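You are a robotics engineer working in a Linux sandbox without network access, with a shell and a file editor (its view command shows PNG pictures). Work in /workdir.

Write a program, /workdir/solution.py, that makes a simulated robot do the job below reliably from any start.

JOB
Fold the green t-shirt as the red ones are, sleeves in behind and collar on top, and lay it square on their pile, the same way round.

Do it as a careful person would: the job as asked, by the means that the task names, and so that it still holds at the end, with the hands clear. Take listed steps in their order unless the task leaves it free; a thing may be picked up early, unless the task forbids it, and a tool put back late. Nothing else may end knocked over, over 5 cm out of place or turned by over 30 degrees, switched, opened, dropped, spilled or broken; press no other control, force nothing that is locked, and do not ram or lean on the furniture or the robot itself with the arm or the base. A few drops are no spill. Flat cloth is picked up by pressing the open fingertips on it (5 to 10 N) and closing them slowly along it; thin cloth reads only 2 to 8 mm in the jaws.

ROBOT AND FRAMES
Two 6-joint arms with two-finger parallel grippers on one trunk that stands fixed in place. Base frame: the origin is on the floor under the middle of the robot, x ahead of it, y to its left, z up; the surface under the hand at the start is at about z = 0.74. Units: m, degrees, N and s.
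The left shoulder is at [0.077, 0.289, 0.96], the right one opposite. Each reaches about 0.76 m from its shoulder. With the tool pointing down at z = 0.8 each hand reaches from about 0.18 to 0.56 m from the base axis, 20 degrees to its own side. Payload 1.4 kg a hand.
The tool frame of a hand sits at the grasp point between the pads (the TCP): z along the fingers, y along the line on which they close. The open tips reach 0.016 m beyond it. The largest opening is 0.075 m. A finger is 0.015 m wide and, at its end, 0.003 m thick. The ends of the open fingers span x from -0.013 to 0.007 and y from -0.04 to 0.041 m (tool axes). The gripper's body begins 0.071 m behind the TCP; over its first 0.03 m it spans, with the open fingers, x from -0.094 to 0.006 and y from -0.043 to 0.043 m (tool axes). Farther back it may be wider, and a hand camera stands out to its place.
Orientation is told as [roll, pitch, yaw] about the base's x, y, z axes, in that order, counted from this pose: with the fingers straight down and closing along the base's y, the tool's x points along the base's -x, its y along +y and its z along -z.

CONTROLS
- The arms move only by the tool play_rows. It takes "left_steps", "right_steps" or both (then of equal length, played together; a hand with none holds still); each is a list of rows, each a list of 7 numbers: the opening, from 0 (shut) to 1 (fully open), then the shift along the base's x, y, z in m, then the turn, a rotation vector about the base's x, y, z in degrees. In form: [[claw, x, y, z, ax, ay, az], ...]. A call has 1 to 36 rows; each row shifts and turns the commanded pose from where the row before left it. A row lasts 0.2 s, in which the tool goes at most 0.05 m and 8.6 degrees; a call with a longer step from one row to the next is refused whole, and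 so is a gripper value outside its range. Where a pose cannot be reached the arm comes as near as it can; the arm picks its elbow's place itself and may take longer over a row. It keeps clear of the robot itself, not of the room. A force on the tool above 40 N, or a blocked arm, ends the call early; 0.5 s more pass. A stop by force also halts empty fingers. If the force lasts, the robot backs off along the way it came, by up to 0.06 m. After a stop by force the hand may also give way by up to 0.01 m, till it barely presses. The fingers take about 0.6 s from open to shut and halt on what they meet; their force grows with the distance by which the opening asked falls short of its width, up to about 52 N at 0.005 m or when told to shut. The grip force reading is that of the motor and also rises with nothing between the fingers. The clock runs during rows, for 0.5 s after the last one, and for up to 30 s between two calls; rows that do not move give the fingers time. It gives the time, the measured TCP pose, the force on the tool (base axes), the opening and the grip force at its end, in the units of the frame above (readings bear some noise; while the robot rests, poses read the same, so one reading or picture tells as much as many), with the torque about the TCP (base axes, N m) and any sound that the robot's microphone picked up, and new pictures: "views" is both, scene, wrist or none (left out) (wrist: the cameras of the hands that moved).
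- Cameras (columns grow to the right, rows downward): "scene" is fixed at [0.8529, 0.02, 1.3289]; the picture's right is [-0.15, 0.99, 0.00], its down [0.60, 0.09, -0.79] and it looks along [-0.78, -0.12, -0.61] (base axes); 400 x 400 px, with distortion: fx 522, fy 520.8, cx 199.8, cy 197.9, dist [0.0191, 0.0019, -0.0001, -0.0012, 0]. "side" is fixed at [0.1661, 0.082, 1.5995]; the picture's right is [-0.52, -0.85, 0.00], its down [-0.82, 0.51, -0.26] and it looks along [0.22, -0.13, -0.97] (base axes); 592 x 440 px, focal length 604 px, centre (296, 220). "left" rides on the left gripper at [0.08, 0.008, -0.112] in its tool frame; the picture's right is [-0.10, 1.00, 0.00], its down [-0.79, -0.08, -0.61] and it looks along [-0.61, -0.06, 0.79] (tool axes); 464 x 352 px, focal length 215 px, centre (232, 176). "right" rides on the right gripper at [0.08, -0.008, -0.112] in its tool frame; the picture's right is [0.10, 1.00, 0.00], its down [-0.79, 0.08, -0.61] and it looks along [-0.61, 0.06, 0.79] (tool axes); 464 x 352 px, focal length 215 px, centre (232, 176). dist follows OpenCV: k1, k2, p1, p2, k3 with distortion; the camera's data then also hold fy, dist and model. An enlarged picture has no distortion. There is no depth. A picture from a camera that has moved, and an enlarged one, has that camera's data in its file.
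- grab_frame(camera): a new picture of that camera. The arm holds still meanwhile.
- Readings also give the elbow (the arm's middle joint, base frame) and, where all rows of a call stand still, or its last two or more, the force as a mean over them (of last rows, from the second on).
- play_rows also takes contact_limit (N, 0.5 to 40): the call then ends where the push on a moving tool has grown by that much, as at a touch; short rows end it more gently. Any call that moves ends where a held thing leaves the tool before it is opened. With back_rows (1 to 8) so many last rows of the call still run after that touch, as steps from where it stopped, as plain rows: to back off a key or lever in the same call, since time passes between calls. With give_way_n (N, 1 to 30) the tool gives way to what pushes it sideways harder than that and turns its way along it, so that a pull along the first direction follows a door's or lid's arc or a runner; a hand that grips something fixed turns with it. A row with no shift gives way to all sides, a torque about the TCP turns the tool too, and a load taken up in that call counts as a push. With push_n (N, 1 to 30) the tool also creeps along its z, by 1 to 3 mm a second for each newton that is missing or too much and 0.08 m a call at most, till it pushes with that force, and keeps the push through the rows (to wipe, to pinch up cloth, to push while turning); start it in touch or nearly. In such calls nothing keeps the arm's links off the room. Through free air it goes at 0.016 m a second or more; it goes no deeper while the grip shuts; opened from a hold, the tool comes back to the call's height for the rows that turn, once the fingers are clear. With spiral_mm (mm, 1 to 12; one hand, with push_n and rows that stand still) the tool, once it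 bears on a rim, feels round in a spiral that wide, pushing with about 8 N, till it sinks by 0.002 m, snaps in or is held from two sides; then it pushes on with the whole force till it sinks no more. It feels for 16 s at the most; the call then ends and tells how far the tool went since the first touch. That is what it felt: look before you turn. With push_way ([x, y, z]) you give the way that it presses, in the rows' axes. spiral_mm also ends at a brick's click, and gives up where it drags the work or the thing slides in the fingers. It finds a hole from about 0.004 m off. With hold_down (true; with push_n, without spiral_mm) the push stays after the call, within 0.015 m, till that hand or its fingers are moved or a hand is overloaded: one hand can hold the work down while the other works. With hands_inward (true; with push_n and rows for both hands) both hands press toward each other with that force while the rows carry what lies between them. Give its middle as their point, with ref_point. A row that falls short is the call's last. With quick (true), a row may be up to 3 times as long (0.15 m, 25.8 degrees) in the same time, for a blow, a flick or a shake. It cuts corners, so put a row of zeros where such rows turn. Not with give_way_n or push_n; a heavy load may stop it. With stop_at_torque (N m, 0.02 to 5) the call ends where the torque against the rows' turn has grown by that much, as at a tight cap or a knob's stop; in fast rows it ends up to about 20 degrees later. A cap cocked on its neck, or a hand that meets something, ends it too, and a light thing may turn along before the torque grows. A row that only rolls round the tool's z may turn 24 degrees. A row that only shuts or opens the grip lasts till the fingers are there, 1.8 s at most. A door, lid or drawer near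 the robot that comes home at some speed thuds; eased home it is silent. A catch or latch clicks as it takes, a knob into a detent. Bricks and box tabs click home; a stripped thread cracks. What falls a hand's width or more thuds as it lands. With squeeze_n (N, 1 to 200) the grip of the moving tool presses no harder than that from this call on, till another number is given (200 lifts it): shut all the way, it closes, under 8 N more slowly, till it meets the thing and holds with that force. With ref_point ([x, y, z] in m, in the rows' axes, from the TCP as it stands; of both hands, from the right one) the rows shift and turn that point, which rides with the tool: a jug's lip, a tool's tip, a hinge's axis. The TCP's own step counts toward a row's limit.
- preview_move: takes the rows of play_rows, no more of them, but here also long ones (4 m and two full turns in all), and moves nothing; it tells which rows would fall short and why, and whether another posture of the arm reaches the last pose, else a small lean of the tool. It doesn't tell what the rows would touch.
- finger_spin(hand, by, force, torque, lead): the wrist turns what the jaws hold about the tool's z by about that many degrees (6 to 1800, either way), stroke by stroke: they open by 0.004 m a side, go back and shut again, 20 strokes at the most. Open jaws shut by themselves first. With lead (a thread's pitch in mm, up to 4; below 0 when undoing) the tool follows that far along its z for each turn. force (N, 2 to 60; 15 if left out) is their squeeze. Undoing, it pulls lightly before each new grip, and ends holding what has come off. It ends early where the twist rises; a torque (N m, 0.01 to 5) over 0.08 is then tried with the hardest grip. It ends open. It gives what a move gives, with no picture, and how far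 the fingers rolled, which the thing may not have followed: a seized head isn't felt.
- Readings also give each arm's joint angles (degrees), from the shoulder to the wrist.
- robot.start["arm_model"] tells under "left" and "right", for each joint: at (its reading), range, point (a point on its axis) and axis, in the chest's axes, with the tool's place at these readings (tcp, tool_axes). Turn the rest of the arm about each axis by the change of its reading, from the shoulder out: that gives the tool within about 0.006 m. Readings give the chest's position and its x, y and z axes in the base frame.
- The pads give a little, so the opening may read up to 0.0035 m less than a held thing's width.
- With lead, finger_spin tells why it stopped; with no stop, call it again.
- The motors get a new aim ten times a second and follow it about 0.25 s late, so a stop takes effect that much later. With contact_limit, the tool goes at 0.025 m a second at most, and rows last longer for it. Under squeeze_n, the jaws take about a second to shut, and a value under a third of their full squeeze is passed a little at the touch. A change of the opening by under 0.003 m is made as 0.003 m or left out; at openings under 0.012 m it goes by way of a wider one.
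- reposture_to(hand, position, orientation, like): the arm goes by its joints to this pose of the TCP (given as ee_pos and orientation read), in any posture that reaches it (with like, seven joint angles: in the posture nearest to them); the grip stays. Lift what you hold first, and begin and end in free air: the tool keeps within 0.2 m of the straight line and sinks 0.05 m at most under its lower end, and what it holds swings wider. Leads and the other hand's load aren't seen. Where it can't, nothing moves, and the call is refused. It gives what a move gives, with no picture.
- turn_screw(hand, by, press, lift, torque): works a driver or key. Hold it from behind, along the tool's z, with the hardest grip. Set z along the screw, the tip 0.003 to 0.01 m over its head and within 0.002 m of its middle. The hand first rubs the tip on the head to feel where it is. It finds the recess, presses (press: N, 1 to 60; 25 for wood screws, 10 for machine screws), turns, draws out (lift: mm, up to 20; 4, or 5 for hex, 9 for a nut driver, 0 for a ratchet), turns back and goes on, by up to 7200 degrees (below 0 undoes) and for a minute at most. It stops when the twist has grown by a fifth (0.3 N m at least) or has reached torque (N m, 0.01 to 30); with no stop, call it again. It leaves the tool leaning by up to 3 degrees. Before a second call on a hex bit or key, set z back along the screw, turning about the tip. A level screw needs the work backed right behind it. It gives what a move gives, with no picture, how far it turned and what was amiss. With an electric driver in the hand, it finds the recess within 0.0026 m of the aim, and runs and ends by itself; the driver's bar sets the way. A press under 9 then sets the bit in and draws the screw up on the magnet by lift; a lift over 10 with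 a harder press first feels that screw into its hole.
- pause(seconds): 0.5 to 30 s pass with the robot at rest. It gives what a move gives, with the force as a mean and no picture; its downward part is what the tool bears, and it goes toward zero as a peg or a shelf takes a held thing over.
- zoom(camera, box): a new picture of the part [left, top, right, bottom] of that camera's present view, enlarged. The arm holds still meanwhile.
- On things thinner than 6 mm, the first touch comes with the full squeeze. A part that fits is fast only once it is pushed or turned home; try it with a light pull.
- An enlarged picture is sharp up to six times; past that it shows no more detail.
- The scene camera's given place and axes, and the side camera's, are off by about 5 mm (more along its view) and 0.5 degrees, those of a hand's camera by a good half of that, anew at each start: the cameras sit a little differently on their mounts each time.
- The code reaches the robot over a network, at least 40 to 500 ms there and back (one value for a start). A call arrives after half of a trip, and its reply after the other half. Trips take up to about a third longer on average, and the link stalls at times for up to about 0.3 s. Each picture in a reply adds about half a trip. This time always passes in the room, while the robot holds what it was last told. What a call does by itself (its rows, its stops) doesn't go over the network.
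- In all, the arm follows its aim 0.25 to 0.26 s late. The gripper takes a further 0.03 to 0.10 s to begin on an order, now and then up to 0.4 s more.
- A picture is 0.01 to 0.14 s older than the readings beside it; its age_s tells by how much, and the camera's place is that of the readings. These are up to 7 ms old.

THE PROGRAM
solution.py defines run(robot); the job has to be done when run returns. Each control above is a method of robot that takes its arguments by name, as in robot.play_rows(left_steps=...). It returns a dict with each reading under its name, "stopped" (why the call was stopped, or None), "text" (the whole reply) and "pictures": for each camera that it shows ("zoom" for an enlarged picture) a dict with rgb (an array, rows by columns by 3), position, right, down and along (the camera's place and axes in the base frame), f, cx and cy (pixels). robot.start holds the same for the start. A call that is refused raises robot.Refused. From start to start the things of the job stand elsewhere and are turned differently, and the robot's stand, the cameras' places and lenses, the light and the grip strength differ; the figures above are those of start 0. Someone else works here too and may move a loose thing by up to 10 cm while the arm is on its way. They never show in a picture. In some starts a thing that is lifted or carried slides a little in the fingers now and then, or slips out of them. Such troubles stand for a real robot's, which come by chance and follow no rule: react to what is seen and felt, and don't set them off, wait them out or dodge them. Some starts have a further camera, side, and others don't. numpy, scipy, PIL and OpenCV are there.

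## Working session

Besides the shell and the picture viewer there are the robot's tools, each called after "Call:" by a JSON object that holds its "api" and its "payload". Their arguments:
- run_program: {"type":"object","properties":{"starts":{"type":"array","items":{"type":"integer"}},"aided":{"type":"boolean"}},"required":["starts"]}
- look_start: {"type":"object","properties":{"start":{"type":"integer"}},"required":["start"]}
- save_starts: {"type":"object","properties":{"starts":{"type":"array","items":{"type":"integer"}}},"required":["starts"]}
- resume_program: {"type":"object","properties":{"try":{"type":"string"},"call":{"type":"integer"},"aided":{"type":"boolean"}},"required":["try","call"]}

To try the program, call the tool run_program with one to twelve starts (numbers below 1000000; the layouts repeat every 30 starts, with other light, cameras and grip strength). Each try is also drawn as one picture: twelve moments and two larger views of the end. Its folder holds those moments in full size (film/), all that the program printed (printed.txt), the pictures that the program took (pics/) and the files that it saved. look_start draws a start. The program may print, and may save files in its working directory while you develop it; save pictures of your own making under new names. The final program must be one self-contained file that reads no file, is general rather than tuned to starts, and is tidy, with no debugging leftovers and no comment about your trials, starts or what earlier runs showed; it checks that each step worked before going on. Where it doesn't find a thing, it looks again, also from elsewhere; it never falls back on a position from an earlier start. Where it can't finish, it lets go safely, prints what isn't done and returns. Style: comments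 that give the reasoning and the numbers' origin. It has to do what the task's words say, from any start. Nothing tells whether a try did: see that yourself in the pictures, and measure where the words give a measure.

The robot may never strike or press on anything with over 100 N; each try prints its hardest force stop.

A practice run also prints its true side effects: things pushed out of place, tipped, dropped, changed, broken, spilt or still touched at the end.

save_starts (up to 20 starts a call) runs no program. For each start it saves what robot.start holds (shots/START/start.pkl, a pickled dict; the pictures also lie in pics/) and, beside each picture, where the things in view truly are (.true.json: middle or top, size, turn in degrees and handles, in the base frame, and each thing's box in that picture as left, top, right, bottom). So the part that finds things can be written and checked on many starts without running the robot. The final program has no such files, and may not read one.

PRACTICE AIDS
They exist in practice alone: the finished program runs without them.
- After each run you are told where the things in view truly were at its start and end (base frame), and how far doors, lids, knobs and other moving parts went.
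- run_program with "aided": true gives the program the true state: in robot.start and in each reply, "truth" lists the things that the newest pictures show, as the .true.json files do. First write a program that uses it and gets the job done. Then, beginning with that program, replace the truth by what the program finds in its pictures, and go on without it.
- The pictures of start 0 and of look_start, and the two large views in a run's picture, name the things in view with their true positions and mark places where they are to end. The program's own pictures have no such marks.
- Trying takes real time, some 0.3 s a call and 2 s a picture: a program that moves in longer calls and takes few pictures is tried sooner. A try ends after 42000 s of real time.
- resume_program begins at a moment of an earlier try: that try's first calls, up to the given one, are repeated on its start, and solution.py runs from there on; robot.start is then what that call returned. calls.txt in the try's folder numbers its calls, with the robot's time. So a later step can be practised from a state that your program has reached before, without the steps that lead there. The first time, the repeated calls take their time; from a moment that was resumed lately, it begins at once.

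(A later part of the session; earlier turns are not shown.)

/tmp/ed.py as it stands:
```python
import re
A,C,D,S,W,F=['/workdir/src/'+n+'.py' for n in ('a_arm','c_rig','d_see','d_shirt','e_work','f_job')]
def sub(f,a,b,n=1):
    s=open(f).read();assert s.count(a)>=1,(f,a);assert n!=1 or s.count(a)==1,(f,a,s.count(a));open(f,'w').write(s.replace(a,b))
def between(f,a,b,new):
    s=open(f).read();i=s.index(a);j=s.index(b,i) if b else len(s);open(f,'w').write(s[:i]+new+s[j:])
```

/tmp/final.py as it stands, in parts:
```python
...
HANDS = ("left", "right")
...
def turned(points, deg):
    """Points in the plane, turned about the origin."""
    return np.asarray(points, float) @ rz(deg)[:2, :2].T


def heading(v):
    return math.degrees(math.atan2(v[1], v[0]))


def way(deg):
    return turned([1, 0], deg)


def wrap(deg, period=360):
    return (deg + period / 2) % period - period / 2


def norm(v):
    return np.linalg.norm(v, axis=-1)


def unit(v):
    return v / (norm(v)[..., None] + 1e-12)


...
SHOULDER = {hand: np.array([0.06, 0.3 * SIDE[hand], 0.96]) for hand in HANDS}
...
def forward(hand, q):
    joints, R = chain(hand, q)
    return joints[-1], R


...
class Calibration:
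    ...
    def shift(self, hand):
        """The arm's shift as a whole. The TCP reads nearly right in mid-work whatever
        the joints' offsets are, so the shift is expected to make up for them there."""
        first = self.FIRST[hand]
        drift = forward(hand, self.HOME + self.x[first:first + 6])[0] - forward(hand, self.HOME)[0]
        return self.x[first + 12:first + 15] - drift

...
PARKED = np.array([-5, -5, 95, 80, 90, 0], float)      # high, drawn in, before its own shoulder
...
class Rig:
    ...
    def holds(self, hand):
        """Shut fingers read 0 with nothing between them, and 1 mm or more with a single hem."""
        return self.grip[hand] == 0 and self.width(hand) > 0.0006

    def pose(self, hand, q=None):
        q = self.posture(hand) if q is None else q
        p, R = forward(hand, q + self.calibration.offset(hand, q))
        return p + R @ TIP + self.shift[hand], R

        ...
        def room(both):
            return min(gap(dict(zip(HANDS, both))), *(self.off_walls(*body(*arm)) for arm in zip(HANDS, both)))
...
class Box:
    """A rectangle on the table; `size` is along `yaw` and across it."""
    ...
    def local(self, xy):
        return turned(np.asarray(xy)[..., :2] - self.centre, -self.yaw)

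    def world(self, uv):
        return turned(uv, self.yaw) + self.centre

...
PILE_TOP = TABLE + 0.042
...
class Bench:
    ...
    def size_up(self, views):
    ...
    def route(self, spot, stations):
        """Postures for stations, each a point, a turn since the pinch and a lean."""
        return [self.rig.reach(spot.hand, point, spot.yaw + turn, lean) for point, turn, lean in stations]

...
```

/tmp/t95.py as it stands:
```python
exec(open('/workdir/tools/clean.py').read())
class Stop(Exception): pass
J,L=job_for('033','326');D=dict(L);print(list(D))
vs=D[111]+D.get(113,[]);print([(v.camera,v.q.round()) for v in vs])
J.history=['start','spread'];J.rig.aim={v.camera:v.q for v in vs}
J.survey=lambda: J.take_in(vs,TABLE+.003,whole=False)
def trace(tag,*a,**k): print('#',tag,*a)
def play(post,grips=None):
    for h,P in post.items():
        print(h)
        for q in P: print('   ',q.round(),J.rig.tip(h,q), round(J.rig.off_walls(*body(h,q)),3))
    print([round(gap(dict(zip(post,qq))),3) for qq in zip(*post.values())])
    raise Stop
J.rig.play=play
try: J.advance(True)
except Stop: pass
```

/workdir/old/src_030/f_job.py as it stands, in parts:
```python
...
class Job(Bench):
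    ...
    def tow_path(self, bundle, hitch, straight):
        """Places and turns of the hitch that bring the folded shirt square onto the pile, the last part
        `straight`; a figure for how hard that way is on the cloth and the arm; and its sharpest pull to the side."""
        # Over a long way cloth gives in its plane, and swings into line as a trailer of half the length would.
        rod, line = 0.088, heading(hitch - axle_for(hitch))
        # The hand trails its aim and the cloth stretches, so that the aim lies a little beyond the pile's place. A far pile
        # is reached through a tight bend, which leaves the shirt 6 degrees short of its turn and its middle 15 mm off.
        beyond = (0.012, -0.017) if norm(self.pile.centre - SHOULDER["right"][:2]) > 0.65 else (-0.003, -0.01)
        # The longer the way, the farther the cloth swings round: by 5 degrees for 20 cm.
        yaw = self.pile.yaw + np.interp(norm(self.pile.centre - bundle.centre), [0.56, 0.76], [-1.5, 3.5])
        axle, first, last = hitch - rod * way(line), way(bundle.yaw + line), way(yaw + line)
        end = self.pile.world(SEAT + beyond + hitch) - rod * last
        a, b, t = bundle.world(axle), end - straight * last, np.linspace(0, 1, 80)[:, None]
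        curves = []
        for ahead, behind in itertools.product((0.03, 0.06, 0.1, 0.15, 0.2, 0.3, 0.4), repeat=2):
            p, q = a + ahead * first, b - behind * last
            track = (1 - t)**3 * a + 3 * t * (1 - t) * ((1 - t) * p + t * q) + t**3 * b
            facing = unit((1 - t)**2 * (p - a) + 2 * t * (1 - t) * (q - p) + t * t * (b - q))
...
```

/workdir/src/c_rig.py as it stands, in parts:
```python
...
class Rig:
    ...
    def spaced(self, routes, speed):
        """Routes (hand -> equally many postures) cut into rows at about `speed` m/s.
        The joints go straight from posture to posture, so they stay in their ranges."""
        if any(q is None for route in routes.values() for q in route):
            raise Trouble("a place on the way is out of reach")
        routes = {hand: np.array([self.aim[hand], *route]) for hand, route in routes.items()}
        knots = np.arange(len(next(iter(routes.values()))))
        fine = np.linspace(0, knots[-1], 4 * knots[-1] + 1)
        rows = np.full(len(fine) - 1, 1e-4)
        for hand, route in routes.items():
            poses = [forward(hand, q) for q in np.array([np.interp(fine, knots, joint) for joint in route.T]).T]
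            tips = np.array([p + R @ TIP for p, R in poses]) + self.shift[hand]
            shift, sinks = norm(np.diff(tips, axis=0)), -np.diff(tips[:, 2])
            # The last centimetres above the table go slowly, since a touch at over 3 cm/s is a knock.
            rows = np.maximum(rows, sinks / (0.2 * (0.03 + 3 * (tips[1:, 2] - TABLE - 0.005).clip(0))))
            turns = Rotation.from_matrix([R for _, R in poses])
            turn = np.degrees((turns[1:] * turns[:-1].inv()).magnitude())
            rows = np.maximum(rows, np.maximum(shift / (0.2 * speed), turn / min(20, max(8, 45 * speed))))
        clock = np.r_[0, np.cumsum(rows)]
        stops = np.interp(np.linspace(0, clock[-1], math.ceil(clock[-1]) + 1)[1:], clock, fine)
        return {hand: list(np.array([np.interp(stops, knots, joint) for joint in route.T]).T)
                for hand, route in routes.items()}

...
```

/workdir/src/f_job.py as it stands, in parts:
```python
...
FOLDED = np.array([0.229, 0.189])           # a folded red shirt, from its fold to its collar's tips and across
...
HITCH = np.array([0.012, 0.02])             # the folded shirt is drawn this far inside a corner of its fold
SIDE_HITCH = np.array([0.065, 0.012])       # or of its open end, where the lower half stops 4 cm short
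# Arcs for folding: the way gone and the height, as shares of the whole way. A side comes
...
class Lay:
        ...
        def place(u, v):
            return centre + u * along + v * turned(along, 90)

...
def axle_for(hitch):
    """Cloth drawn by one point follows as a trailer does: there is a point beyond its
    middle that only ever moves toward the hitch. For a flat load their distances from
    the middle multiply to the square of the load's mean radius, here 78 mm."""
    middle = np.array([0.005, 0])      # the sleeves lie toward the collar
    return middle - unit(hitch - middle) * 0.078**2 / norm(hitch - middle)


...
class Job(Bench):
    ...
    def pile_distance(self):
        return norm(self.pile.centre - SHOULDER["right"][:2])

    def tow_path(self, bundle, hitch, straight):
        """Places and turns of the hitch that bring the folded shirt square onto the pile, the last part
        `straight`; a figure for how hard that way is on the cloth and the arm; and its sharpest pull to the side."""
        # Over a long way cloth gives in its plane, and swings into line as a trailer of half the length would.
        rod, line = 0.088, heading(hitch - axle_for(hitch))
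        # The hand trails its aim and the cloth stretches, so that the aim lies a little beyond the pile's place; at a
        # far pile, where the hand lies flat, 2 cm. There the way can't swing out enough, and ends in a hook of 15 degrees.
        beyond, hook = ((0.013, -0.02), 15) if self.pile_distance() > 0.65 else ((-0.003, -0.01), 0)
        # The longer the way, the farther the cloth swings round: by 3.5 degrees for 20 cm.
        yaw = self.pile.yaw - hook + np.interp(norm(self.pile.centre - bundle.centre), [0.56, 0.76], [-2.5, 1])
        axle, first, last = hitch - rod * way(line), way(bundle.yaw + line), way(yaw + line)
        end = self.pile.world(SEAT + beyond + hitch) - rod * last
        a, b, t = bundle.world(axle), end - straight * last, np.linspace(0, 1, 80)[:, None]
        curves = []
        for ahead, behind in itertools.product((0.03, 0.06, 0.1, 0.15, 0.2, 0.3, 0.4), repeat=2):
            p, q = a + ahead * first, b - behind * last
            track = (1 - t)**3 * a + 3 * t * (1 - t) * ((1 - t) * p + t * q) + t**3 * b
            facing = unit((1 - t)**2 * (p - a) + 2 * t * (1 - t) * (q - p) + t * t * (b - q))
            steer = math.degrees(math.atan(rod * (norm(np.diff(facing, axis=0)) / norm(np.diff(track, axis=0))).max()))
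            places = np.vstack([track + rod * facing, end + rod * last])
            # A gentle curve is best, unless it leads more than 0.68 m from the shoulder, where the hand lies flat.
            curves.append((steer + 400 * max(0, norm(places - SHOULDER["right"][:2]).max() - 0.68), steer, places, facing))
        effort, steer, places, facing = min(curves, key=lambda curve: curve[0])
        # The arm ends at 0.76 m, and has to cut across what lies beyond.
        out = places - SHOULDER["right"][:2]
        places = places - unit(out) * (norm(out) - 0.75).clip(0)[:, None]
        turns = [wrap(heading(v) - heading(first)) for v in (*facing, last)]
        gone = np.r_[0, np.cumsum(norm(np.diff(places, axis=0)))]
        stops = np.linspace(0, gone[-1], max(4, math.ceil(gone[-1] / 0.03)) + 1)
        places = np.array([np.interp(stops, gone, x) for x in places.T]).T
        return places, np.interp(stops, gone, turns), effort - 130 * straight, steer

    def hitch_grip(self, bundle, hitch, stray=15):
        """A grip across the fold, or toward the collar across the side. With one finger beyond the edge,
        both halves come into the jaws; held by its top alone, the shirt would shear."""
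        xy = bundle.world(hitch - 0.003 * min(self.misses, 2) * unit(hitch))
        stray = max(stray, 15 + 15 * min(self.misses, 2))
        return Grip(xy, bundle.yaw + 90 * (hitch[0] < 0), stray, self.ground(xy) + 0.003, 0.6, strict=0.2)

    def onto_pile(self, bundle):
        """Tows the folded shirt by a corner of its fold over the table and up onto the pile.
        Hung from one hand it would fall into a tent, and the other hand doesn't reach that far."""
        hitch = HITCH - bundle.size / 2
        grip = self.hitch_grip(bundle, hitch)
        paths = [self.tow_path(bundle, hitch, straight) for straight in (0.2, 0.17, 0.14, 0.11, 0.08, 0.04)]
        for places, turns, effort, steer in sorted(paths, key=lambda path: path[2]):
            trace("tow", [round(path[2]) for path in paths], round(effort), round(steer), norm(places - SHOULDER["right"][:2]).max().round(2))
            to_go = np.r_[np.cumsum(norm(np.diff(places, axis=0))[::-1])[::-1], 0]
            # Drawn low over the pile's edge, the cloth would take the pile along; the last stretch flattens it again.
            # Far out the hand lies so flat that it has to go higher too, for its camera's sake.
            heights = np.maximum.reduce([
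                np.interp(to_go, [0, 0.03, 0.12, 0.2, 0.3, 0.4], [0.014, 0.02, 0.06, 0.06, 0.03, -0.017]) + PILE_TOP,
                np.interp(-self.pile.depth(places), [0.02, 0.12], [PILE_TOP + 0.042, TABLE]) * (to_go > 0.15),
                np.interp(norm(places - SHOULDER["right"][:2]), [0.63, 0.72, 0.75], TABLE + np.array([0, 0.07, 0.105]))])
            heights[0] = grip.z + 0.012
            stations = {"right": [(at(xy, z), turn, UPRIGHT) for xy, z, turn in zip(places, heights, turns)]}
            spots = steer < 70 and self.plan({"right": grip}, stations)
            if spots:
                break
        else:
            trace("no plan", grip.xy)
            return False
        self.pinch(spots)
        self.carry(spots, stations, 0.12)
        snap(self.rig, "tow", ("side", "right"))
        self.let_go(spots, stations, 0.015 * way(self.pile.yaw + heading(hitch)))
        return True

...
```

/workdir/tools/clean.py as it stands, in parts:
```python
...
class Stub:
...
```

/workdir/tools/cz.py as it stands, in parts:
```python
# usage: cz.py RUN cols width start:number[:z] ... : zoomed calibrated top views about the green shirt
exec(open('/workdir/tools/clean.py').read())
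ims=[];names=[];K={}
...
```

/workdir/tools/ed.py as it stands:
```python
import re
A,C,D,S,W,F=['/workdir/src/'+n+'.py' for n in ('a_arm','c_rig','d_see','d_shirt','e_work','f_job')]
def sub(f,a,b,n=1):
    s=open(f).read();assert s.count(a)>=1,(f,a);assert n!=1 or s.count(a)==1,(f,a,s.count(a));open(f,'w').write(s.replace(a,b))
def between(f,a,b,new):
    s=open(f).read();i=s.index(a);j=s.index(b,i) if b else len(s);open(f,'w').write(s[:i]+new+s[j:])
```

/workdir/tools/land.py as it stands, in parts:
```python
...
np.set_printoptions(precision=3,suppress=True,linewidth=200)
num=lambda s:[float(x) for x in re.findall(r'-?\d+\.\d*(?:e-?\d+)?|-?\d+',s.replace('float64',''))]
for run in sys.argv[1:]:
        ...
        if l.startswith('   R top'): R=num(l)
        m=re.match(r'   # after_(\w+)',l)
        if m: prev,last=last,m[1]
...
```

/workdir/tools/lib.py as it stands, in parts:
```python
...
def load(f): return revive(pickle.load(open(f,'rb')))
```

```bash
cd /workdir; sed -i 's/D\[111\]+D.get(113,\[\])/D[127][-1:]+D[130][-1:]/' /tmp/t95.py; python3 /tmp/t95.py
```

```text
[84, 95, 101, 109, 112, 116, 127, 130, 140, 147, 150, 159, 164, 175, 180, 191, 196, 202, 207, 223, 228, 244, 250, 259, 264, 273, 278, 281, 289]
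[('left', array([-21.,  -6.,  71.,  85.,  45.,  89.])), ('right', array([ 51.,  18.,  61.,  86., 115., -89.]))]
# look 2 0.0946
# lie 0.68 166 0.095
# side 0.33 [0.577 0.083] [0.294 0.21 ] 0.325
# lane [0.27 0.  ] 0.0 {'left': 0.48, 'right': 0.48}
# lane [0.295 0.   ] 0.0 {'left': 0.48, 'right': 0.48}
# no plan {'left': array([0.56, 0.07]), 'right': array([0.294, 0.21 ])}
# lane [0.28 0.1 ] 0.0 {'left': 0.48, 'right': 0.47}
left
    [-16.   2.  67.  83.  48.  73.] [0.405 0.228 1.19 ] 0.555
    [-12.   9.  63.  82.  51.  57.] [0.428 0.218 1.158] 0.51
    [-7. 16. 59. 80. 53. 41.] [0.45  0.207 1.122] 0.473
    [-3. 24. 56. 78. 56. 26.] [0.471 0.195 1.083] 0.44
    [ 2. 31. 52. 76. 59. 10.] [0.492 0.181 1.041] 0.406
    [ 6. 38. 49. 74. 62. -5.] [0.511 0.164 0.998] 0.379
    [ 10.  45.  45.  73.  65. -20.] [0.528 0.145 0.955] 0.358
    [ 14.  52.  42.  71.  67. -34.] [0.543 0.123 0.911] 0.344
    [ 19.  58.  38.  69.  70. -49.] [0.554 0.098 0.867] 0.338
    [ 23.  65.  35.  68.  73. -64.] [0.56  0.07  0.822] 0.339
    [ 23.  65.  35.  68.  73. -64.] [0.56  0.07  0.822] 0.339
right
    [ 47.  21.  62.  84. 112. -85.] [ 0.413 -0.073  1.077] 0.399
    [ 44.  24.  62.  81. 110. -81.] [ 0.429 -0.08   1.048] 0.398
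    [ 41.  27.  63.  79. 107. -77.] [ 0.444 -0.089  1.019] 0.397
    [ 37.  31.  64.  76. 105. -74.] [ 0.457 -0.099  0.99 ] 0.396
    [ 34.  34.  64.  74. 102. -70.] [ 0.468 -0.111  0.961] 0.395
    [ 31.  37.  65.  72. 100. -66.] [ 0.477 -0.124  0.932] 0.394
    [ 28.  40.  66.  69.  97. -62.] [ 0.484 -0.139  0.903] 0.393
    [ 25.  43.  66.  67.  95. -59.] [ 0.489 -0.153  0.875] 0.392
    [ 22.  46.  67.  65.  92. -55.] [ 0.493 -0.168  0.847] 0.391
    [ 19.  49.  68.  62.  90. -52.] [ 0.494 -0.184  0.82 ] 0.381
    [ 19.  49.  68.  62.  90. -52.] [ 0.494 -0.184  0.82 ] 0.381
[np.float64(0.184), np.float64(0.179), np.float64(0.177), np.float64(0.172), np.float64(0.168), np.float64(0.169), np.float64(0.154), np.float64(0.133), np.float64(0.119), np.float64(0.112), np.float64(0.112)]
```

```bash
cd /workdir; python3 - <<'E'
exec(open('/workdir/tools/ed.py').read())
sub(C,'''            poses = [forward(hand, q) for q in np.array([np.interp(fine, knots, joint) for joint in route.T]).T]
''','''            postures = np.array([np.interp(fine, knots, joint) for joint in route.T]).T
            poses = [forward(hand, q) for q in postures]
''')
sub(C,'''            rows = np.maximum(rows, np.maximum(shift / (0.2 * speed), turn / min(20, max(8, 45 * speed))))
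''','''            # Braking hard with the elbow nearly straight may read as a force. Cloth is never carried that fast.
            pace = speed if self.holds(hand) else np.interp(postures[1:, 2], [33, 48], [0.15, 0.45]).clip(None, speed)
            rows = np.maximum(rows, np.maximum(shift / (0.2 * pace), turn / np.clip(45 * pace, 8, 20)))
''')
E
python3 - <<'E'
import glob,os
P=sorted(int(os.path.basename(f).split('_')[0]) for f in glob.glob('/workdir/runs/033_start325/pics/*.png'));P=[p for p in P if p>0]
C=[int(l.split()[0]) for l in open('/workdir/runs/033_start325/calls.txt') if 'grab' in l]
print(len(P),len(C));print([(c,p) for c,p in zip(C,P) if 250<p<300])
E
sed -n '228,262p' runs/033_start325/calls.txt | paste - - - -; cat exp/e10.py | head -50; grep -n "# touch" runs/032_start*/log.txt | cut -c1-150 | head -24
```

```text
164 164
[(221, 251), (222, 252), (227, 258), (228, 259), (229, 260), (230, 261), (232, 263), (233, 264), (235, 266), (236, 267), (238, 269), (239, 270), (244, 276), (245, 277), (246, 278), (247, 279), (249, 281), (250, 282), (252, 284), (253, 285), (255, 287), (256, 288), (261, 294), (262, 295), (264, 297), (265, 298)]
228 241.9 s grab_frame	229 242.1 s grab_frame	230 242.3 s grab_frame	231 243.8 s play_rows
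232 243.9 s grab_frame	233 244.1 s grab_frame	234 245.4 s play_rows	235 245.5 s grab_frame
236 245.7 s grab_frame	237 248.3 s play_rows	238 248.4 s grab_frame	239 248.6 s grab_frame
240 252.3 s play_rows	241 255.1 s play_rows	242 257.2 s play_rows	243 259.7 s play_rows
244 259.8 s grab_frame	245 260.0 s grab_frame	246 260.2 s grab_frame	247 260.4 s grab_frame
248 262.5 s play_rows	249 262.6 s grab_frame	250 262.8 s grab_frame	251 264.1 s play_rows
252 264.2 s grab_frame	253 264.4 s grab_frame	254 266.4 s play_rows	255 266.5 s grab_frame
256 266.7 s grab_frame	257 270.4 s play_rows	258 277.6 s play_rows	259 279.7 s play_rows
260 281.3 s play_rows	261 281.4 s grab_frame	262 281.6 s grab_frame	
@guarded
def run(robot):
    log(os.getcwd(), time.time(), list(robot.start), list(robot.start.get('pictures',{})))
    time.sleep(25)
    log(time.time())
runs/032_start256/log.txt:94:   # touch left [0.326 0.464] 0 0.002676368522304906
runs/032_start256/log.txt:95:   # touch right [ 0.494 -0.04 ] 6.0 -4.834898627581463e-05
runs/032_start267/log.txt:94:   # touch left [0.398 0.068] 0 0.0008301058125314009
runs/032_start267/log.txt:99:   # touch right [ 0.374 -0.076] 0 -0.003720847279035433
runs/032_start272/log.txt:96:   # touch left [0.422 0.068] 0 0.004411275743137599
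runs/032_start272/log.txt:101:   # touch right [ 0.422 -0.004] 0 0.0015389795923976823
runs/032_start280/log.txt:94:   # touch left [0.59  0.008] 32.0 -0.003196512788299577
runs/032_start280/log.txt:99:   # touch right [ 0.542 -0.064] 15.0 0.00012836530698001614
runs/032_start286/log.txt:94:   # touch left [0.254 0.44 ] 0 0.0016823169363393564
runs/032_start286/log.txt:95:   # touch right [ 0.518 -0.04 ] 11.0 4.649715319215986e-05
runs/032_start340/log.txt:94:   # touch left [0.614 0.007] 36.0 0.003500764309471549
runs/032_start340/log.txt:99:   # touch right [ 0.542 -0.065] 14.0 0.0018399452166829589
runs/032_start346/log.txt:94:   # touch left [0.278 0.464] 0 0.0029621107067449026
runs/032_start346/log.txt:95:   # touch right [ 0.518 -0.04 ] 10 -0.0010475096704410936
runs/032_start370/log.txt:94:   # touch left [0.59  0.008] 32.0 0.0009461147015327187
runs/032_start370/log.txt:99:   # touch right [ 0.542 -0.064] 15.0 -0.0008080594626602711
runs/032_start376/log.txt:94:   # touch left [0.278 0.464] 0 0.002881675492396152
runs/032_start376/log.txt:95:   # touch right [ 0.494 -0.04 ] 7.0 -0.0017182777212944034
runs/032_start400/log.txt:94:   # touch left [0.614 0.014] 36.0 -0.0011850267975683781
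runs/032_start400/log.txt:99:   # touch right [ 0.542 -0.058] 14.0 -0.0009615648960790146
runs/032_start406/log.txt:94:   # touch left [0.278 0.464] 0 0.001788586070733733
runs/032_start406/log.txt:95:   # touch right [ 0.518 -0.04 ] 11.0 -0.00029490129404852183
runs/032_start436/log.txt:94:   # touch left [0.254 0.416] 0 0.0008908776200580171
runs/032_start436/log.txt:95:   # touch right [ 0.518 -0.04 ] 10 -0.0004254931157480213
```

```bash
cd /workdir; python3 - <<'E'
exec(open('/workdir/tools/ed.py').read())
sub(C,"            # Braking hard with the elbow nearly straight may read as a force. Cloth is never carried that fast.\n","            # An empty hand that brakes hard with its elbow nearly straight may read that as a force.\n")
E
diff <(sed -n '/def tow_path/,/def hitch_grip/p' old/src_032/f_job.py) <(sed -n '/def tow_path/,/def hitch_grip/p' src/f_job.py); cat exp/e19.py; grep -A16 "# after_across" runs/032_start346/log.txt | grep -v grab | cut -c1-200;  grep -A8 "# tow" runs/032_start346/log.txt | cut -c1-200 | grep -v grab; grep -A12 "# pinched" runs/032_start346/log.txt | tail -30 | cut -c1-220
```

```text
7,8c7,8
<         # far pile, where the hand lies flat, 3 cm. There the way can't swing out enough, and ends in a hook instead.
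<         beyond, hook = ((0.022, -0.027), HOOK) if self.pile_distance() > 0.65 else ((-0.003, -0.01), 0)
---
>         # far pile, where the hand lies flat, 2 cm. There the way can't swing out enough, and ends in a hook of 15 degrees.
>         beyond, hook = ((0.013, -0.02), 15) if self.pile_distance() > 0.65 else ((-0.003, -0.01), 0)
def overdue(job):
    last=job.history[-1] if job.history else ''
    return time.time()-_T0>(7000 if last in ('over','strip','half','across') else 5400) and last not in ('pile','nudge') or time.time()-_T0>8000
_run=run
def run(robot):
    global HOOK
    HOOK=(25,15)[variant(robot)//30%2]
    log('   # HOOK',HOOK)
    _run(robot)
run=guarded(run)
   # after_across 2 0.0349
   # box [0.468 0.189] 70.6 [0.18  0.194] out 0.004 in 0.011 creases 12.9
226 [248.6|2842] play_rows r9:[ 0.563 -0.19   1.201] F[-2.8, 0.6, -2.9] w0.0297
   # pile {'centre': array([ 0.725, -0.087]), 'yaw': 45.88140106201172, 'size': array([0.206, 0.18 ])}
   # tow [153, 144, 136, 129, 122, 112] 112 54 0.75
229 [252.2|2845] play_rows l11:[0.248 0.458 1.037] F[0.9, 1.3, 1.1] w0.0299 r11:[0.499 0.096 0.846] F[0.7, 0.5, 1.5] w0.0447
   # hover {'right': (array([ 0.002, -0.002]), np.float64(0.0587458637505518))} {'right': array([ 0.002, -0.002, -0.001])}
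232 [256.5|2923] play_rows r15:[0.5   0.103 0.767] F[4.8, 6.4, 8.8] w0.0081
   T {'own_corners': [[0.457, 0.287, 0.747], [0.548, 0.239, 0.754], [0.431, 0.18, 0.747], [0.53, 0.188, 0.752]], 'neck': [0.485, 0.209, 0.772], 'top_z': 0.805}
   # pinched {'right': (array([0.513, 0.098, 0.751]), array([0.515, 0.09 ]), -4, 34.0, 0.0081)}
233 [263.6|3137] play_rows r32:[ 0.733 -0.208  0.814] F[-7.0, 0.5, -0.1] w0.0077
   T {'own_corners': [[0.774, 0.01, 0.788], [0.836, -0.073, 0.795], [0.708, -0.077, 0.788], [0.801, -0.123, 0.795]], 'neck': [0.832, -0.03, 0.785], 'top_z': 0.819}
   R top [0.744, -0.099] -49.0
   # tow [128, 120, 111, 104, 96, 87] 87 34 0.75
   # tow [128, 120, 111, 104, 96, 87] 96 38 0.75
   # tow [128, 120, 111, 104, 96, 87] 104 39 0.75
   # tow [128, 120, 111, 104, 96, 87] 111 42 0.75
   # tow [128, 120, 111, 104, 96, 87] 120 45 0.75
   # tow [128, 120, 111, 104, 96, 87] 128 48 0.75
   # no plan [0.495 0.299]
   # drag left [0.495 0.299] [ 0.024 -0.213] -28
215 [233.1|2634] play_rows l9:[0.492 0.291 0.839] F[0.3, 1.0, 0.6] w0.0444 r9:[ 0.245 -0.456  1.039] F[1.8, -1.0, 1.6] w0.0297
   # hover {'left': (array([ 0.002, -0.   ]), np.float64(0.043141002548873764))} {'left': array([-0.003,  0.003,  0.   ])}
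218 [237.3|2710] play_rows l15:[0.491 0.296 0.762] F[-2.8, -0.3, 10.5] w0.0075
   T {'own_corners': [[0.338, 0.436, 0.747], [0.441, 0.442, 0.755], [0.37, 0.333, 0.747], [0.449, 0.394, 0.752]], 'neck': [0.398, 0.383, 0.772], 'top_z': 0.804}
--
   # tow [153, 144, 136, 129, 122, 112] 112 54 0.75
229 [252.2|2845] play_rows l11:[0.248 0.458 1.037] F[0.9, 1.3, 1.1] w0.0299 r11:[0.499 0.096 0.846] F[0.7, 0.5, 1.5] w0.0447
   # hover {'right': (array([ 0.002, -0.002]), np.float64(0.0587458637505518))} {'right': array([ 0.002, -0.002, -0.001])}
232 [256.5|2923] play_rows r15:[0.5   0.103 0.767] F[4.8, 6.4, 8.8] w0.0081
   T {'own_corners': [[0.457, 0.287, 0.747], [0.548, 0.239, 0.754], [0.431, 0.18, 0.747], [0.53, 0.188, 0.752]], 'neck': [0.485, 0.209, 0.772], 'top_z': 0.805}
   # pinched {'right': (array([0.513, 0.098, 0.751]), array([0.515, 0.09 ]), -4, 34.0, 0.0081)}
233 [263.6|3137] play_rows r32:[ 0.733 -0.208  0.814] F[-7.0, 0.5, -0.1] w0.0077
   T {'own_corners': [[0.333, 0.437, 0.747], [0.435, 0.446, 0.755], [0.368, 0.336, 0.747], [0.442, 0.402, 0.751]], 'neck': [0.391, 0.384, 0.77], 'top_z': 0.801}
207 [226.1|2626] play_rows l11:[0.327 0.141 1.225] F[-1.2, 4.5, -7.6] w0.0295 r11:[ 0.527 -0.069  1.015] F[3.9, 3.2, 2.8] w0.0297
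--
   # pinched {'left': (array([0.498, 0.301, 0.746]), array([0.495, 0.299]), 12, 0.0, 0.0075)}
219 [240.3|2794] play_rows l11:[0.516 0.089 0.773] F[-3.1, 3.0, -1.4] w0.007
   T {'own_corners': [[0.454, 0.292, 0.747], [0.545, 0.245, 0.755], [0.43, 0.186, 0.747], [0.528, 0.196, 0.752]], 'neck': [0.48, 0.215, 0.773], 'top_z': 0.804}
220 [242.6|2836] play_rows l7:[0.519 0.072 0.873] F[13.0, -5.4, -0.5] w0.0451
   T {'own_corners': [[0.454, 0.292, 0.747], [0.545, 0.247, 0.753], [0.43, 0.186, 0.747], [0.528, 0.198, 0.752]], 'neck': [0.481, 0.216, 0.773], 'top_z': 0.804}
221 [244.9|2837] play_rows l8:[0.32  0.023 1.219] F[0.1, 2.7, -5.6] w0.0299 r8:[ 0.343 -0.279  1.152] F[-0.9, -1.6, -3.9] w0.0297
222 [0.0|2838] grab_frame
223 [0.0|2839] grab_frame
224 [0.0|2839] grab_frame
225 [0.0|2840] grab_frame
   # after_across 2 0.0349
   # box [0.468 0.189] 70.6 [0.18  0.194] out 0.004 in 0.011 creases 12.9
226 [248.6|2842] play_rows r9:[ 0.563 -0.19   1.201] F[-2.8, 0.6, -2.9] w0.0297
--
   # pinched {'right': (array([0.513, 0.098, 0.751]), array([0.515, 0.09 ]), -4, 34.0, 0.0081)}
233 [263.6|3137] play_rows r32:[ 0.733 -0.208  0.814] F[-7.0, 0.5, -0.1] w0.0077
   T {'own_corners': [[0.774, 0.01, 0.788], [0.836, -0.073, 0.795], [0.708, -0.077, 0.788], [0.801, -0.123, 0.795]], 'neck': [0.832, -0.03, 0.785], 'top_z': 0.819}
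   R top [0.744, -0.099] -49.0
   R low [0.741, -0.076] -47.0
234 [0.0|3144] grab_frame
235 [0.0|3154] grab_frame
236 [266.3|3199] play_rows r7:[ 0.729 -0.229  0.922] F[17.0, 0.3, 0.7] w0.0447
   T {'own_corners': [[0.774, 0.007, 0.788], [0.835, -0.075, 0.795], [0.707, -0.08, 0.788], [0.801, -0.125, 0.795]], 'neck': [0.831, -0.032, 0.785], 'top_z': 0.818}
   R top [0.743, -0.102] -49.0
   R low [0.74, -0.079] -47.0
237 [268.0|3201] play_rows r5:[ 0.557 -0.195  1.204] F[0.1, 0.5, 0.0] w0.0297
238 [0.0|3201] grab_frame
```

```bash
cd /workdir; cat > /tmp/t96.py <<'E'
exec(open('/workdir/tools/clean.py').read())
import re,textwrap
src=open('/workdir/old/src_032/f_job.py').read();i=src.index('    def tow_path(');j=src.index('    def hitch_grip(')
exec(textwrap.dedent(src[i:j]).replace('def tow_path','def old_path'))
src=open('/workdir/old/src_033/f_job.py').read();i=src.index('    def tow_path(');j=src.index('    def hitch_grip(')
exec(textwrap.dedent(src[i:j]).replace('def tow_path','def path33'))
num=lambda s:[float(x) for x in re.findall(r'-?\d+\.\d*(?:e-?\d+)?|-?\d+',s.replace('float64',''))]
data=[]
for s in (256,286,346,376,406,436):
    HOOK=(25,15)[s//30%2];last=None;pile=None
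    for l in open(f'/workdir/runs/032_start{s}/log.txt'):
        m=re.match(r'   # after_(\w+)',l)
        if m: prev,last=last,m[1]
        if l.startswith('   # pile'):
            v=num(l);prevpile,pile=pile,Box(v[:2],v[2],v[3:5])
        if l.startswith('   # box'): v=num(l);box=Box(v[:2],v[2],v[3:5])
        if l.startswith('   # tow'):
            v=num(l);tips=FOLDED[0]-box.size[0];b=Box(box.world([tips/2,0]),box.yaw,box.size+[tips,0]);bare=pile
            st=(0.2, 0.17, 0.14, 0.11, 0.08, 0.04)[int(np.argmin(np.abs(np.array(v[:6])-v[6])))]
            J=Job.__new__(Job);J.pile=pile;hitch=HITCH-b.size/2;places=old_path(J,b,hitch,st)[0]
        if l.startswith('   # lies') and last=='pile' and prev!='pile':
            v=num(l);land=Box(pile.world(v[:2]),pile.yaw+v[2],v[3:5]);data.append((s,HOOK,st,b,hitch,bare,places,land))
d=pickle.load(open('/workdir/data/l25.pkl','rb'));J=Job.__new__(Job);J.pile=Box(**d['pile']);b=Box(**d['b']);hitch=HITCH-b.size/2
data.append((325,15,.04,b,hitch,J.pile,path33(J,b,hitch,.04)[0],Box(J.pile.world([-.011,0]),J.pile.yaw+12.1,(.222,.194))))
pickle.dump([(s,h,st,vars(b),hi,vars(p),pl,vars(l)) for s,h,st,b,hi,p,pl,l in data],open('/workdir/data/far.pkl','wb'))
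def sim(b,hitch,places,rod,short=0):
    line=heading(hitch-axle_for(hitch));ax=places[0]-rod*way(b.yaw+line)
    gone=np.r_[0,np.cumsum(norm(np.diff(places,axis=0)))];t=np.arange(0,gone[-1]-short,.002)
    for p in np.array([np.interp(t,gone,x) for x in places.T]).T:
        if norm(p-ax)>rod: ax=p-rod*unit(p-ax)
    return wrap(heading(p-ax)-line)
for s,h,st,b,hitch,pile,places,land in data:
    lag=pile.local(land.world(HITCH-land.size/2))-pile.local(places[-1])
    print(s,h,st,'dist',round(norm(pile.centre-SHOULDER['right'][:2]),3),'land',pile.local(land.centre),round(wrap(land.yaw-pile.yaw),1),'| model',[round(wrap(sim(b,hitch,places,r,sh)-pile.yaw),1) for r,sh in ((.06,0),(.088,0),(.12,0),(.167,0),(.088,.015),(.088,.03))],'lag',lag,'last dir',round(wrap(heading(places[-1]-places[-2])-pile.yaw)),'r end',round(norm(places[-1]-SHOULDER['right'][:2]),3))
E
python3 /tmp/t96.py
```

```text
256 25 0.04 dist 0.694 land [ 0.013 -0.005] 13.8 | model [-13.4, -0.3, 10.5, 19.3, 4.1, 10.3] lag [0.013 0.008] last dir -173 r end 0.688
256 25 0.04 dist 0.699 land [ 0.016 -0.022] 4.7 | model [-15.2, -2.7, 8.4, 19.4, 1.4, 7.4] lag [0.006 0.   ] last dir -173 r end 0.683
286 15 0.04 dist 0.697 land [ 0.013 -0.01 ] 3.7 | model [-9.3, 0.1, 9.1, 18.4, 3.0, 7.4] lag [-0.003  0.014] last dir -164 r end 0.692
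346 15 0.04 dist 0.698 land [ 0.014 -0.013] 0.1 | model [-8.9, 0.5, 9.3, 18.2, 3.5, 7.7] lag [-0.007  0.016] last dir -162 r end 0.695
376 25 0.04 dist 0.693 land [ 0.017 -0.003] 7.2 | model [-15.0, -4.6, 5.0, 14.7, -0.2, 4.4] lag [0.004 0.02 ] last dir -170 r end 0.693
406 15 0.04 dist 0.696 land [ 0.018 -0.011] 3.9 | model [-10.2, -0.7, 8.5, 17.8, 2.6, 6.1] lag [-0.001  0.01 ] last dir -163 r end 0.689
436 25 0.04 dist 0.7 land [ 0.009 -0.004] 8.4 | model [-13.0, -1.9, 7.9, 17.5, 2.9, 8.2] lag [0.    0.014] last dir -172 r end 0.695
325 15 0.04 dist 0.746 land [-0.011 -0.   ] 12.1 | model [12.0, 16.2, 20.7, 25.8, 18.5, 21.3] lag [-0.008  0.003] last dir -142 r end 0.744
```

```bash
cd /workdir; cat > /tmp/t97.py <<'E'
exec(open('/workdir/tools/clean.py').read())
import textwrap
src=open('/workdir/src/f_job.py').read();i=src.index('    def tow_path(');j=src.index('    def hitch_grip(')
t=textwrap.dedent(src[i:j]).replace('def tow_path','def path').replace('((0.013, -0.02), 15)','(BEY, HK)').replace('- 0.75).clip','- MOST).clip');exec(t)
def sim(b,hitch,places,rod,short=0):
    line=heading(hitch-axle_for(hitch));ax=places[0]-rod*way(b.yaw+line)
    gone=np.r_[0,np.cumsum(norm(np.diff(places,axis=0)))];t=np.arange(0,gone[-1]-short,.002)
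    for p in np.array([np.interp(t,gone,x) for x in places.T]).T:
        if norm(p-ax)>rod: ax=p-rod*unit(p-ax)
    return wrap(heading(p-ax)-line)
for s,h,st,b,hitch,pile,places,land in pickle.load(open('/workdir/data/far.pkl','rb')):
  if s in (346,325):
    b,pile=Box(**b),Box(**pile);J=Job.__new__(Job);J.pile=pile
    for MOST,BEY,HK in itertools.product((.75,.77),((.013,-.02),(.01,-.005)),(0,15)):
        R=[path(J,b,hitch,st) for st in (0.2, 0.17, 0.14, 0.11, 0.08, 0.04)]
        print(s,MOST,BEY,HK,[(round(r[2]),round(r[3]),round(wrap(sim(b,hitch,r[0],.088,.015)-pile.yaw))) for r in R])
E
python3 /tmp/t97.py
```

```text
346 0.75 (0.013, -0.02) 0 [(120, 66, 9), (113, 64, 7), (106, 62, 6), (100, 60, 6), (93, 54, 5), (82, 45, 3)]
346 0.75 (0.013, -0.02) 15 [(148, 71, 6), (140, 68, 4), (132, 66, 3), (124, 65, 1), (117, 63, 1), (108, 54, -1)]
346 0.75 (0.01, -0.005) 0 [(118, 66, 7), (111, 64, 5), (104, 61, 5), (97, 59, 4), (91, 57, 3), (80, 49, 0)]
346 0.75 (0.01, -0.005) 15 [(146, 71, 4), (138, 69, 2), (129, 66, 0), (121, 64, -1), (113, 62, -2), (104, 60, -6)]
346 0.77 (0.013, -0.02) 0 [(120, 66, 4), (113, 64, 4), (106, 62, 3), (100, 60, 2), (93, 54, 1), (82, 45, -1)]
346 0.77 (0.013, -0.02) 15 [(148, 71, 1), (140, 68, -1), (132, 66, -4), (124, 65, -4), (117, 63, -5), (108, 54, -7)]
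346 0.77 (0.01, -0.005) 0 [(118, 66, 3), (111, 64, 3), (104, 61, 2), (97, 59, 1), (91, 57, -1), (80, 49, -2)]
346 0.77 (0.01, -0.005) 15 [(146, 71, -2), (138, 69, -4), (129, 66, -5), (121, 64, -6), (113, 62, -7), (104, 60, -12)]
325 0.75 (0.013, -0.02) 0 [(126, 58, 19), (119, 54, 18), (112, 51, 18), (106, 48, 18), (101, 46, 18), (95, 43, 18)]
325 0.75 (0.013, -0.02) 15 [(160, 65, 18), (153, 63, 18), (145, 60, 18), (137, 57, 18), (129, 54, 18), (119, 50, 18)]
325 0.75 (0.01, -0.005) 0 [(125, 59, 16), (117, 55, 16), (110, 52, 15), (103, 48, 14), (97, 45, 14), (91, 43, 14)]
325 0.75 (0.01, -0.005) 15 [(158, 70, 15), (150, 63, 15), (142, 61, 14), (134, 58, 14), (126, 55, 14), (116, 50, 15)]
325 0.77 (0.013, -0.02) 0 [(126, 58, 14), (119, 54, 13), (112, 51, 12), (106, 48, 11), (101, 46, 10), (95, 43, 10)]
325 0.77 (0.013, -0.02) 15 [(160, 65, 13), (153, 63, 12), (145, 60, 11), (137, 57, 11), (129, 54, 10), (119, 50, 11)]
325 0.77 (0.01, -0.005) 0 [(125, 59, 11), (117, 55, 10), (110, 52, 9), (103, 48, 8), (97, 45, 8), (91, 43, 6)]
325 0.77 (0.01, -0.005) 15 [(158, 70, 10), (150, 63, 9), (142, 61, 8), (134, 58, 7), (126, 55, 6), (116, 50, 6)]
```

```bash
cd /workdir; python3 - <<'E'
exec(open('/workdir/tools/ed.py').read())
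sub(F,'''    def tow_path(self, bundle, hitch, straight):
        """Places and turns of the hitch that bring the folded shirt square onto the pile, the last part
        `straight`; a figure for how hard that way is on the cloth and the arm; and its sharpest pull to the side."""
''','''    def tow_path(self, bundle, hitch, straight, reach=0.75):
        """Places and turns of the hitch that bring the folded shirt square onto the pile, the last part `straight` and
        all within `reach` of the shoulder; a figure for how hard that way is on cloth and arm; and its sharpest pull aside."""
''')
sub(F,'''        # The hand trails its aim and the cloth stretches, so that the aim lies a little beyond the pile's place; at a
        # far pile, where the hand lies flat, 2 cm. There the way can't swing out enough, and ends in a hook of 15 degrees.
        beyond, hook = ((0.013, -0.02), 15) if self.pile_distance() > 0.65 else ((-0.003, -0.01), 0)
''','''        # The hand trails its aim and the cloth stretches, so that the aim lies a centimetre
        # beyond the pile's place. At a far pile the hand lies flat, and falls short outward too.
        beyond = FAR_BEYOND if self.pile_distance() > 0.65 else (-0.003, -0.01)
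''')
sub(F,"yaw = self.pile.yaw - hook + np.interp(","yaw = self.pile.yaw + np.interp(")
sub(F,'''        # The arm ends at 0.76 m, and has to cut across what lies beyond.
        out = places - SHOULDER["right"][:2]
        places = places - unit(out) * (norm(out) - 0.75).clip(0)[:, None]
''','''        # The hand has to cut across what lies out of reach, which leaves the shirt's tail too near the robot.
        out = places - SHOULDER["right"][:2]
        cut = (norm(out) - reach).clip(0)
        places = places - unit(out) * cut[:, None]
''')
sub(F,"effort - 130 * straight, steer","effort - 130 * straight + 1000 * cut.max(), steer")
sub(F,'''        paths = [self.tow_path(bundle, hitch, straight) for straight in (0.2, 0.17, 0.14, 0.11, 0.08, 0.04)]
''','''        # With the hand flat, the arm ends 0.75 to 0.78 m from its shoulder, as its wrist is turned.
        reaches = (0.78, 0.77, 0.76, 0.75) if self.pile_distance() > 0.65 else (0.75,)
        paths = [self.tow_path(bundle, hitch, *shape) for shape in itertools.product((0.2, 0.17, 0.14, 0.11, 0.08, 0.04), reaches)]
''')
sub(F,"SIDE_HITCH =","FAR_BEYOND = (0.006, -0.011)\nSIDE_HITCH =")
E
cat > /tmp/t98.py <<'E'
exec(open('/workdir/tools/clean.py').read())
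import time
class Stop(Exception): pass
def sim(b,hitch,places,rod,short=0):
    line=heading(hitch-axle_for(hitch));ax=places[0]-rod*way(b.yaw+line)
    gone=np.r_[0,np.cumsum(norm(np.diff(places,axis=0)))];t=np.arange(0,gone[-1]-short,.002)
    for p in np.array([np.interp(t,gone,x) for x in places.T]).T:
        if norm(p-ax)>rod: ax=p-rod*unit(p-ax)
    return wrap(heading(p-ax)-line)
st=pickle.load(open('/workdir/shots/325/start.pkl','rb'))
for s,h,_,b,hitch,pile,places,land in pickle.load(open('/workdir/data/far.pkl','rb')):
    J=Job(Stub(st));r=J.rig;b,J.pile=Box(**b),Box(**pile)
    if s==325: d=pickle.load(open('/workdir/data/l25.pkl','rb'));r.calibration.x=d['x'];J.table=Box(**d['table']);r.walls=d['walls']
    else:
        d=load(glob.glob(f'/workdir/runs/032_start{s}/tr_*room.pkl')[0]);r.calibration.x=d['x'];J.size_up(d['views'])
        J.pile=Box(**pile)
    r.shift={h:r.calibration.shift(h) for h in HANDS};r.aim={h:PARKED for h in HANDS};r.block=J.pile,PILE_TOP
    out={}
    def pinch(sp): out['sp']=sp['right']
    def carry(sp,st,v): out['st']=st['right'];out['q']=J.route(sp['right'],st['right']);raise Stop
    def trace(tag,*a,**k): out[tag]=a
    J.pinch,J.carry=pinch,carry;t0=time.time()
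    try: J.onto_pile(b)
    except Stop: pass
    P=np.array([x[0][:2] for x in out['st']])
    print(s,r.shift['right'],out['tow'][1:],'model',round(wrap(sim(b,hitch,P,.088,.015)-J.pile.yaw),1),'t',round(time.time()-t0,1))
    if s in (325,346):
      for x,q in zip(out['st'],out['q']):
        p,R=J.rig.pose('right',q);print('   ',x[0],round(norm(x[0][:2]-SHOULDER['right'][:2]),3),round(x[1]),q.round(),'tilt',round(math.degrees(math.acos(-R[2,2]))))
E
python3 /tmp/t98.py
```

```text
256 [0.006 0.001 0.003] (101, 63, np.float64(0.76)) model -1.4 t 0.2
256 [0.006 0.001 0.003] (98, 45, np.float64(0.76)) model -0.4 t 0.2
286 [ 0.005 -0.003  0.003] (86, 41, np.float64(0.76)) model -1.2 t 0.2
346 [ 0.009 -0.002  0.002] (78, 48, np.float64(0.77)) model -2.3 t 0.1
    [0.515 0.09  0.755] 0.599 0 [38. 74. 36. 46. 89. 39.] tilt 22
    [0.539 0.073 0.765] 0.607 11 [36. 73. 35. 44. 89. 26.] tilt 25
    [0.565 0.061 0.765] 0.621 21 [35. 73. 36. 39. 89. 14.] tilt 29
    [0.593 0.052 0.765] 0.638 30 [33. 75. 34. 36. 90.  3.] tilt 33
    [0.621 0.044 0.777] 0.658 38 [32. 74. 35. 31. 90. -6.] tilt 38
    [0.649 0.036 0.799] 0.678 44 [ 31.  72.  38.  24.  90. -13.] tilt 44
    [0.677 0.027 0.821] 0.698 47 [ 29.  73.  35.  21.  91. -18.] tilt 49
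    [0.704 0.017 0.824] 0.718 49 [ 28.  75.  33.  15.  91. -22.] tilt 54
    [0.731 0.005 0.83 ] 0.737 49 [ 26.  76.  34.   7.  91. -23.] tilt 60
    [ 0.755 -0.012  0.845] 0.753 46 [ 24.  76.  35.   0.  91. -23.] tilt 66
    [ 0.776 -0.032  0.845] 0.764 41 [ 22.  78.  35.  -7.  91. -20.] tilt 71
    [ 0.788 -0.059  0.845] 0.767 32 [ 19.  79.  34.  -8.  90. -14.] tilt 72
    [ 0.79  -0.088  0.845] 0.76 20 [16. 78. 34. -4. 90. -4.] tilt 69
    [ 0.782 -0.115  0.84 ] 0.745 7 [14. 76. 35.  4. 89.  8.] tilt 63
    [ 0.766 -0.14   0.827] 0.724 -7 [11. 74. 37. 11. 88. 20.] tilt 56
    [ 0.747 -0.162  0.814] 0.701 -20 [ 9. 73. 35. 21. 88. 30.] tilt 48
    [ 0.733 -0.187  0.802] 0.682 -27 [ 7. 74. 34. 28. 88. 35.] tilt 42
    [ 0.727 -0.215  0.796] 0.673 -27 [ 5. 73. 36. 29. 88. 33.] tilt 40
376 [ 0.004 -0.002 -0.   ] (68, 40, np.float64(0.76)) model -2.3 t 0.2
406 [ 0.006 -0.003  0.001] (88, 42, np.float64(0.76)) model -1.2 t 0.2
436 [0.007 0.003 0.003] (88, 48, np.float64(0.76)) model -1.4 t 0.2
325 [ 0.001 -0.009  0.001] (152, 42, np.float64(0.75)) model 14.0 t 0.3
    [0.51  0.079 0.755] 0.589 0 [37. 75. 33. 48. 89. 40.] tilt 21
    [0.535 0.064 0.765] 0.598 13 [36. 74. 35. 45. 89. 26.] tilt 25
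    [0.561 0.053 0.765] 0.613 25 [34. 73. 38. 38. 90. 13.] tilt 30
    [0.589 0.045 0.765] 0.632 35 [33. 75. 34. 34. 90.  1.] tilt 34
    [0.617 0.038 0.765] 0.651 43 [32. 75. 36. 28. 91. -9.] tilt 39
    [0.644 0.029 0.772] 0.671 49 [ 31.  76.  36.  22.  91. -16.] tilt 44
    [0.672 0.021 0.787] 0.69 53 [ 29.  76.  35.  18.  91. -21.] tilt 49
    [0.699 0.011 0.802] 0.71 55 [ 28.  76.  36.  11.  92. -25.] tilt 55
    [ 0.725 -0.     0.821] 0.73 56 [ 26.  77.  34.   5.  92. -28.] tilt 61
    [ 0.751 -0.013  0.843] 0.748 55 [ 25.  78.  34.  -2.  92. -29.] tilt 68
    [ 0.763 -0.038  0.845] 0.75 54 [ 23.  78.  35.  -4.  92. -30.] tilt 69
    [ 0.772 -0.065  0.845] 0.75 50 [ 20.  78.  35.  -4.  92. -28.] tilt 69
    [ 0.781 -0.093  0.845] 0.75 44 [ 18.  77.  35.  -4.  92. -25.] tilt 69
    [ 0.788 -0.12   0.845] 0.75 36 [ 15.  77.  35.  -4.  91. -19.] tilt 69
    [ 0.795 -0.149  0.845] 0.75 26 [ 13.  77.  36.  -4.  91. -11.] tilt 69
    [ 0.8   -0.177  0.845] 0.75 13 [10. 78. 33. -1. 90. -1.] tilt 68
    [ 0.804 -0.205  0.845] 0.75 -1 [ 7. 77. 35. -2. 90. 11.] tilt 68
    [ 0.807 -0.234  0.845] 0.75 -16 [ 4. 78. 34. -1. 89. 23.] tilt 67
    [ 0.799 -0.26   0.834] 0.74 -22 [ 1. 77. 35.  3. 89. 27.] tilt 63
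    [ 0.793 -0.288  0.825] 0.733 -22 [-1. 77. 34.  7. 89. 25.] tilt 60
```

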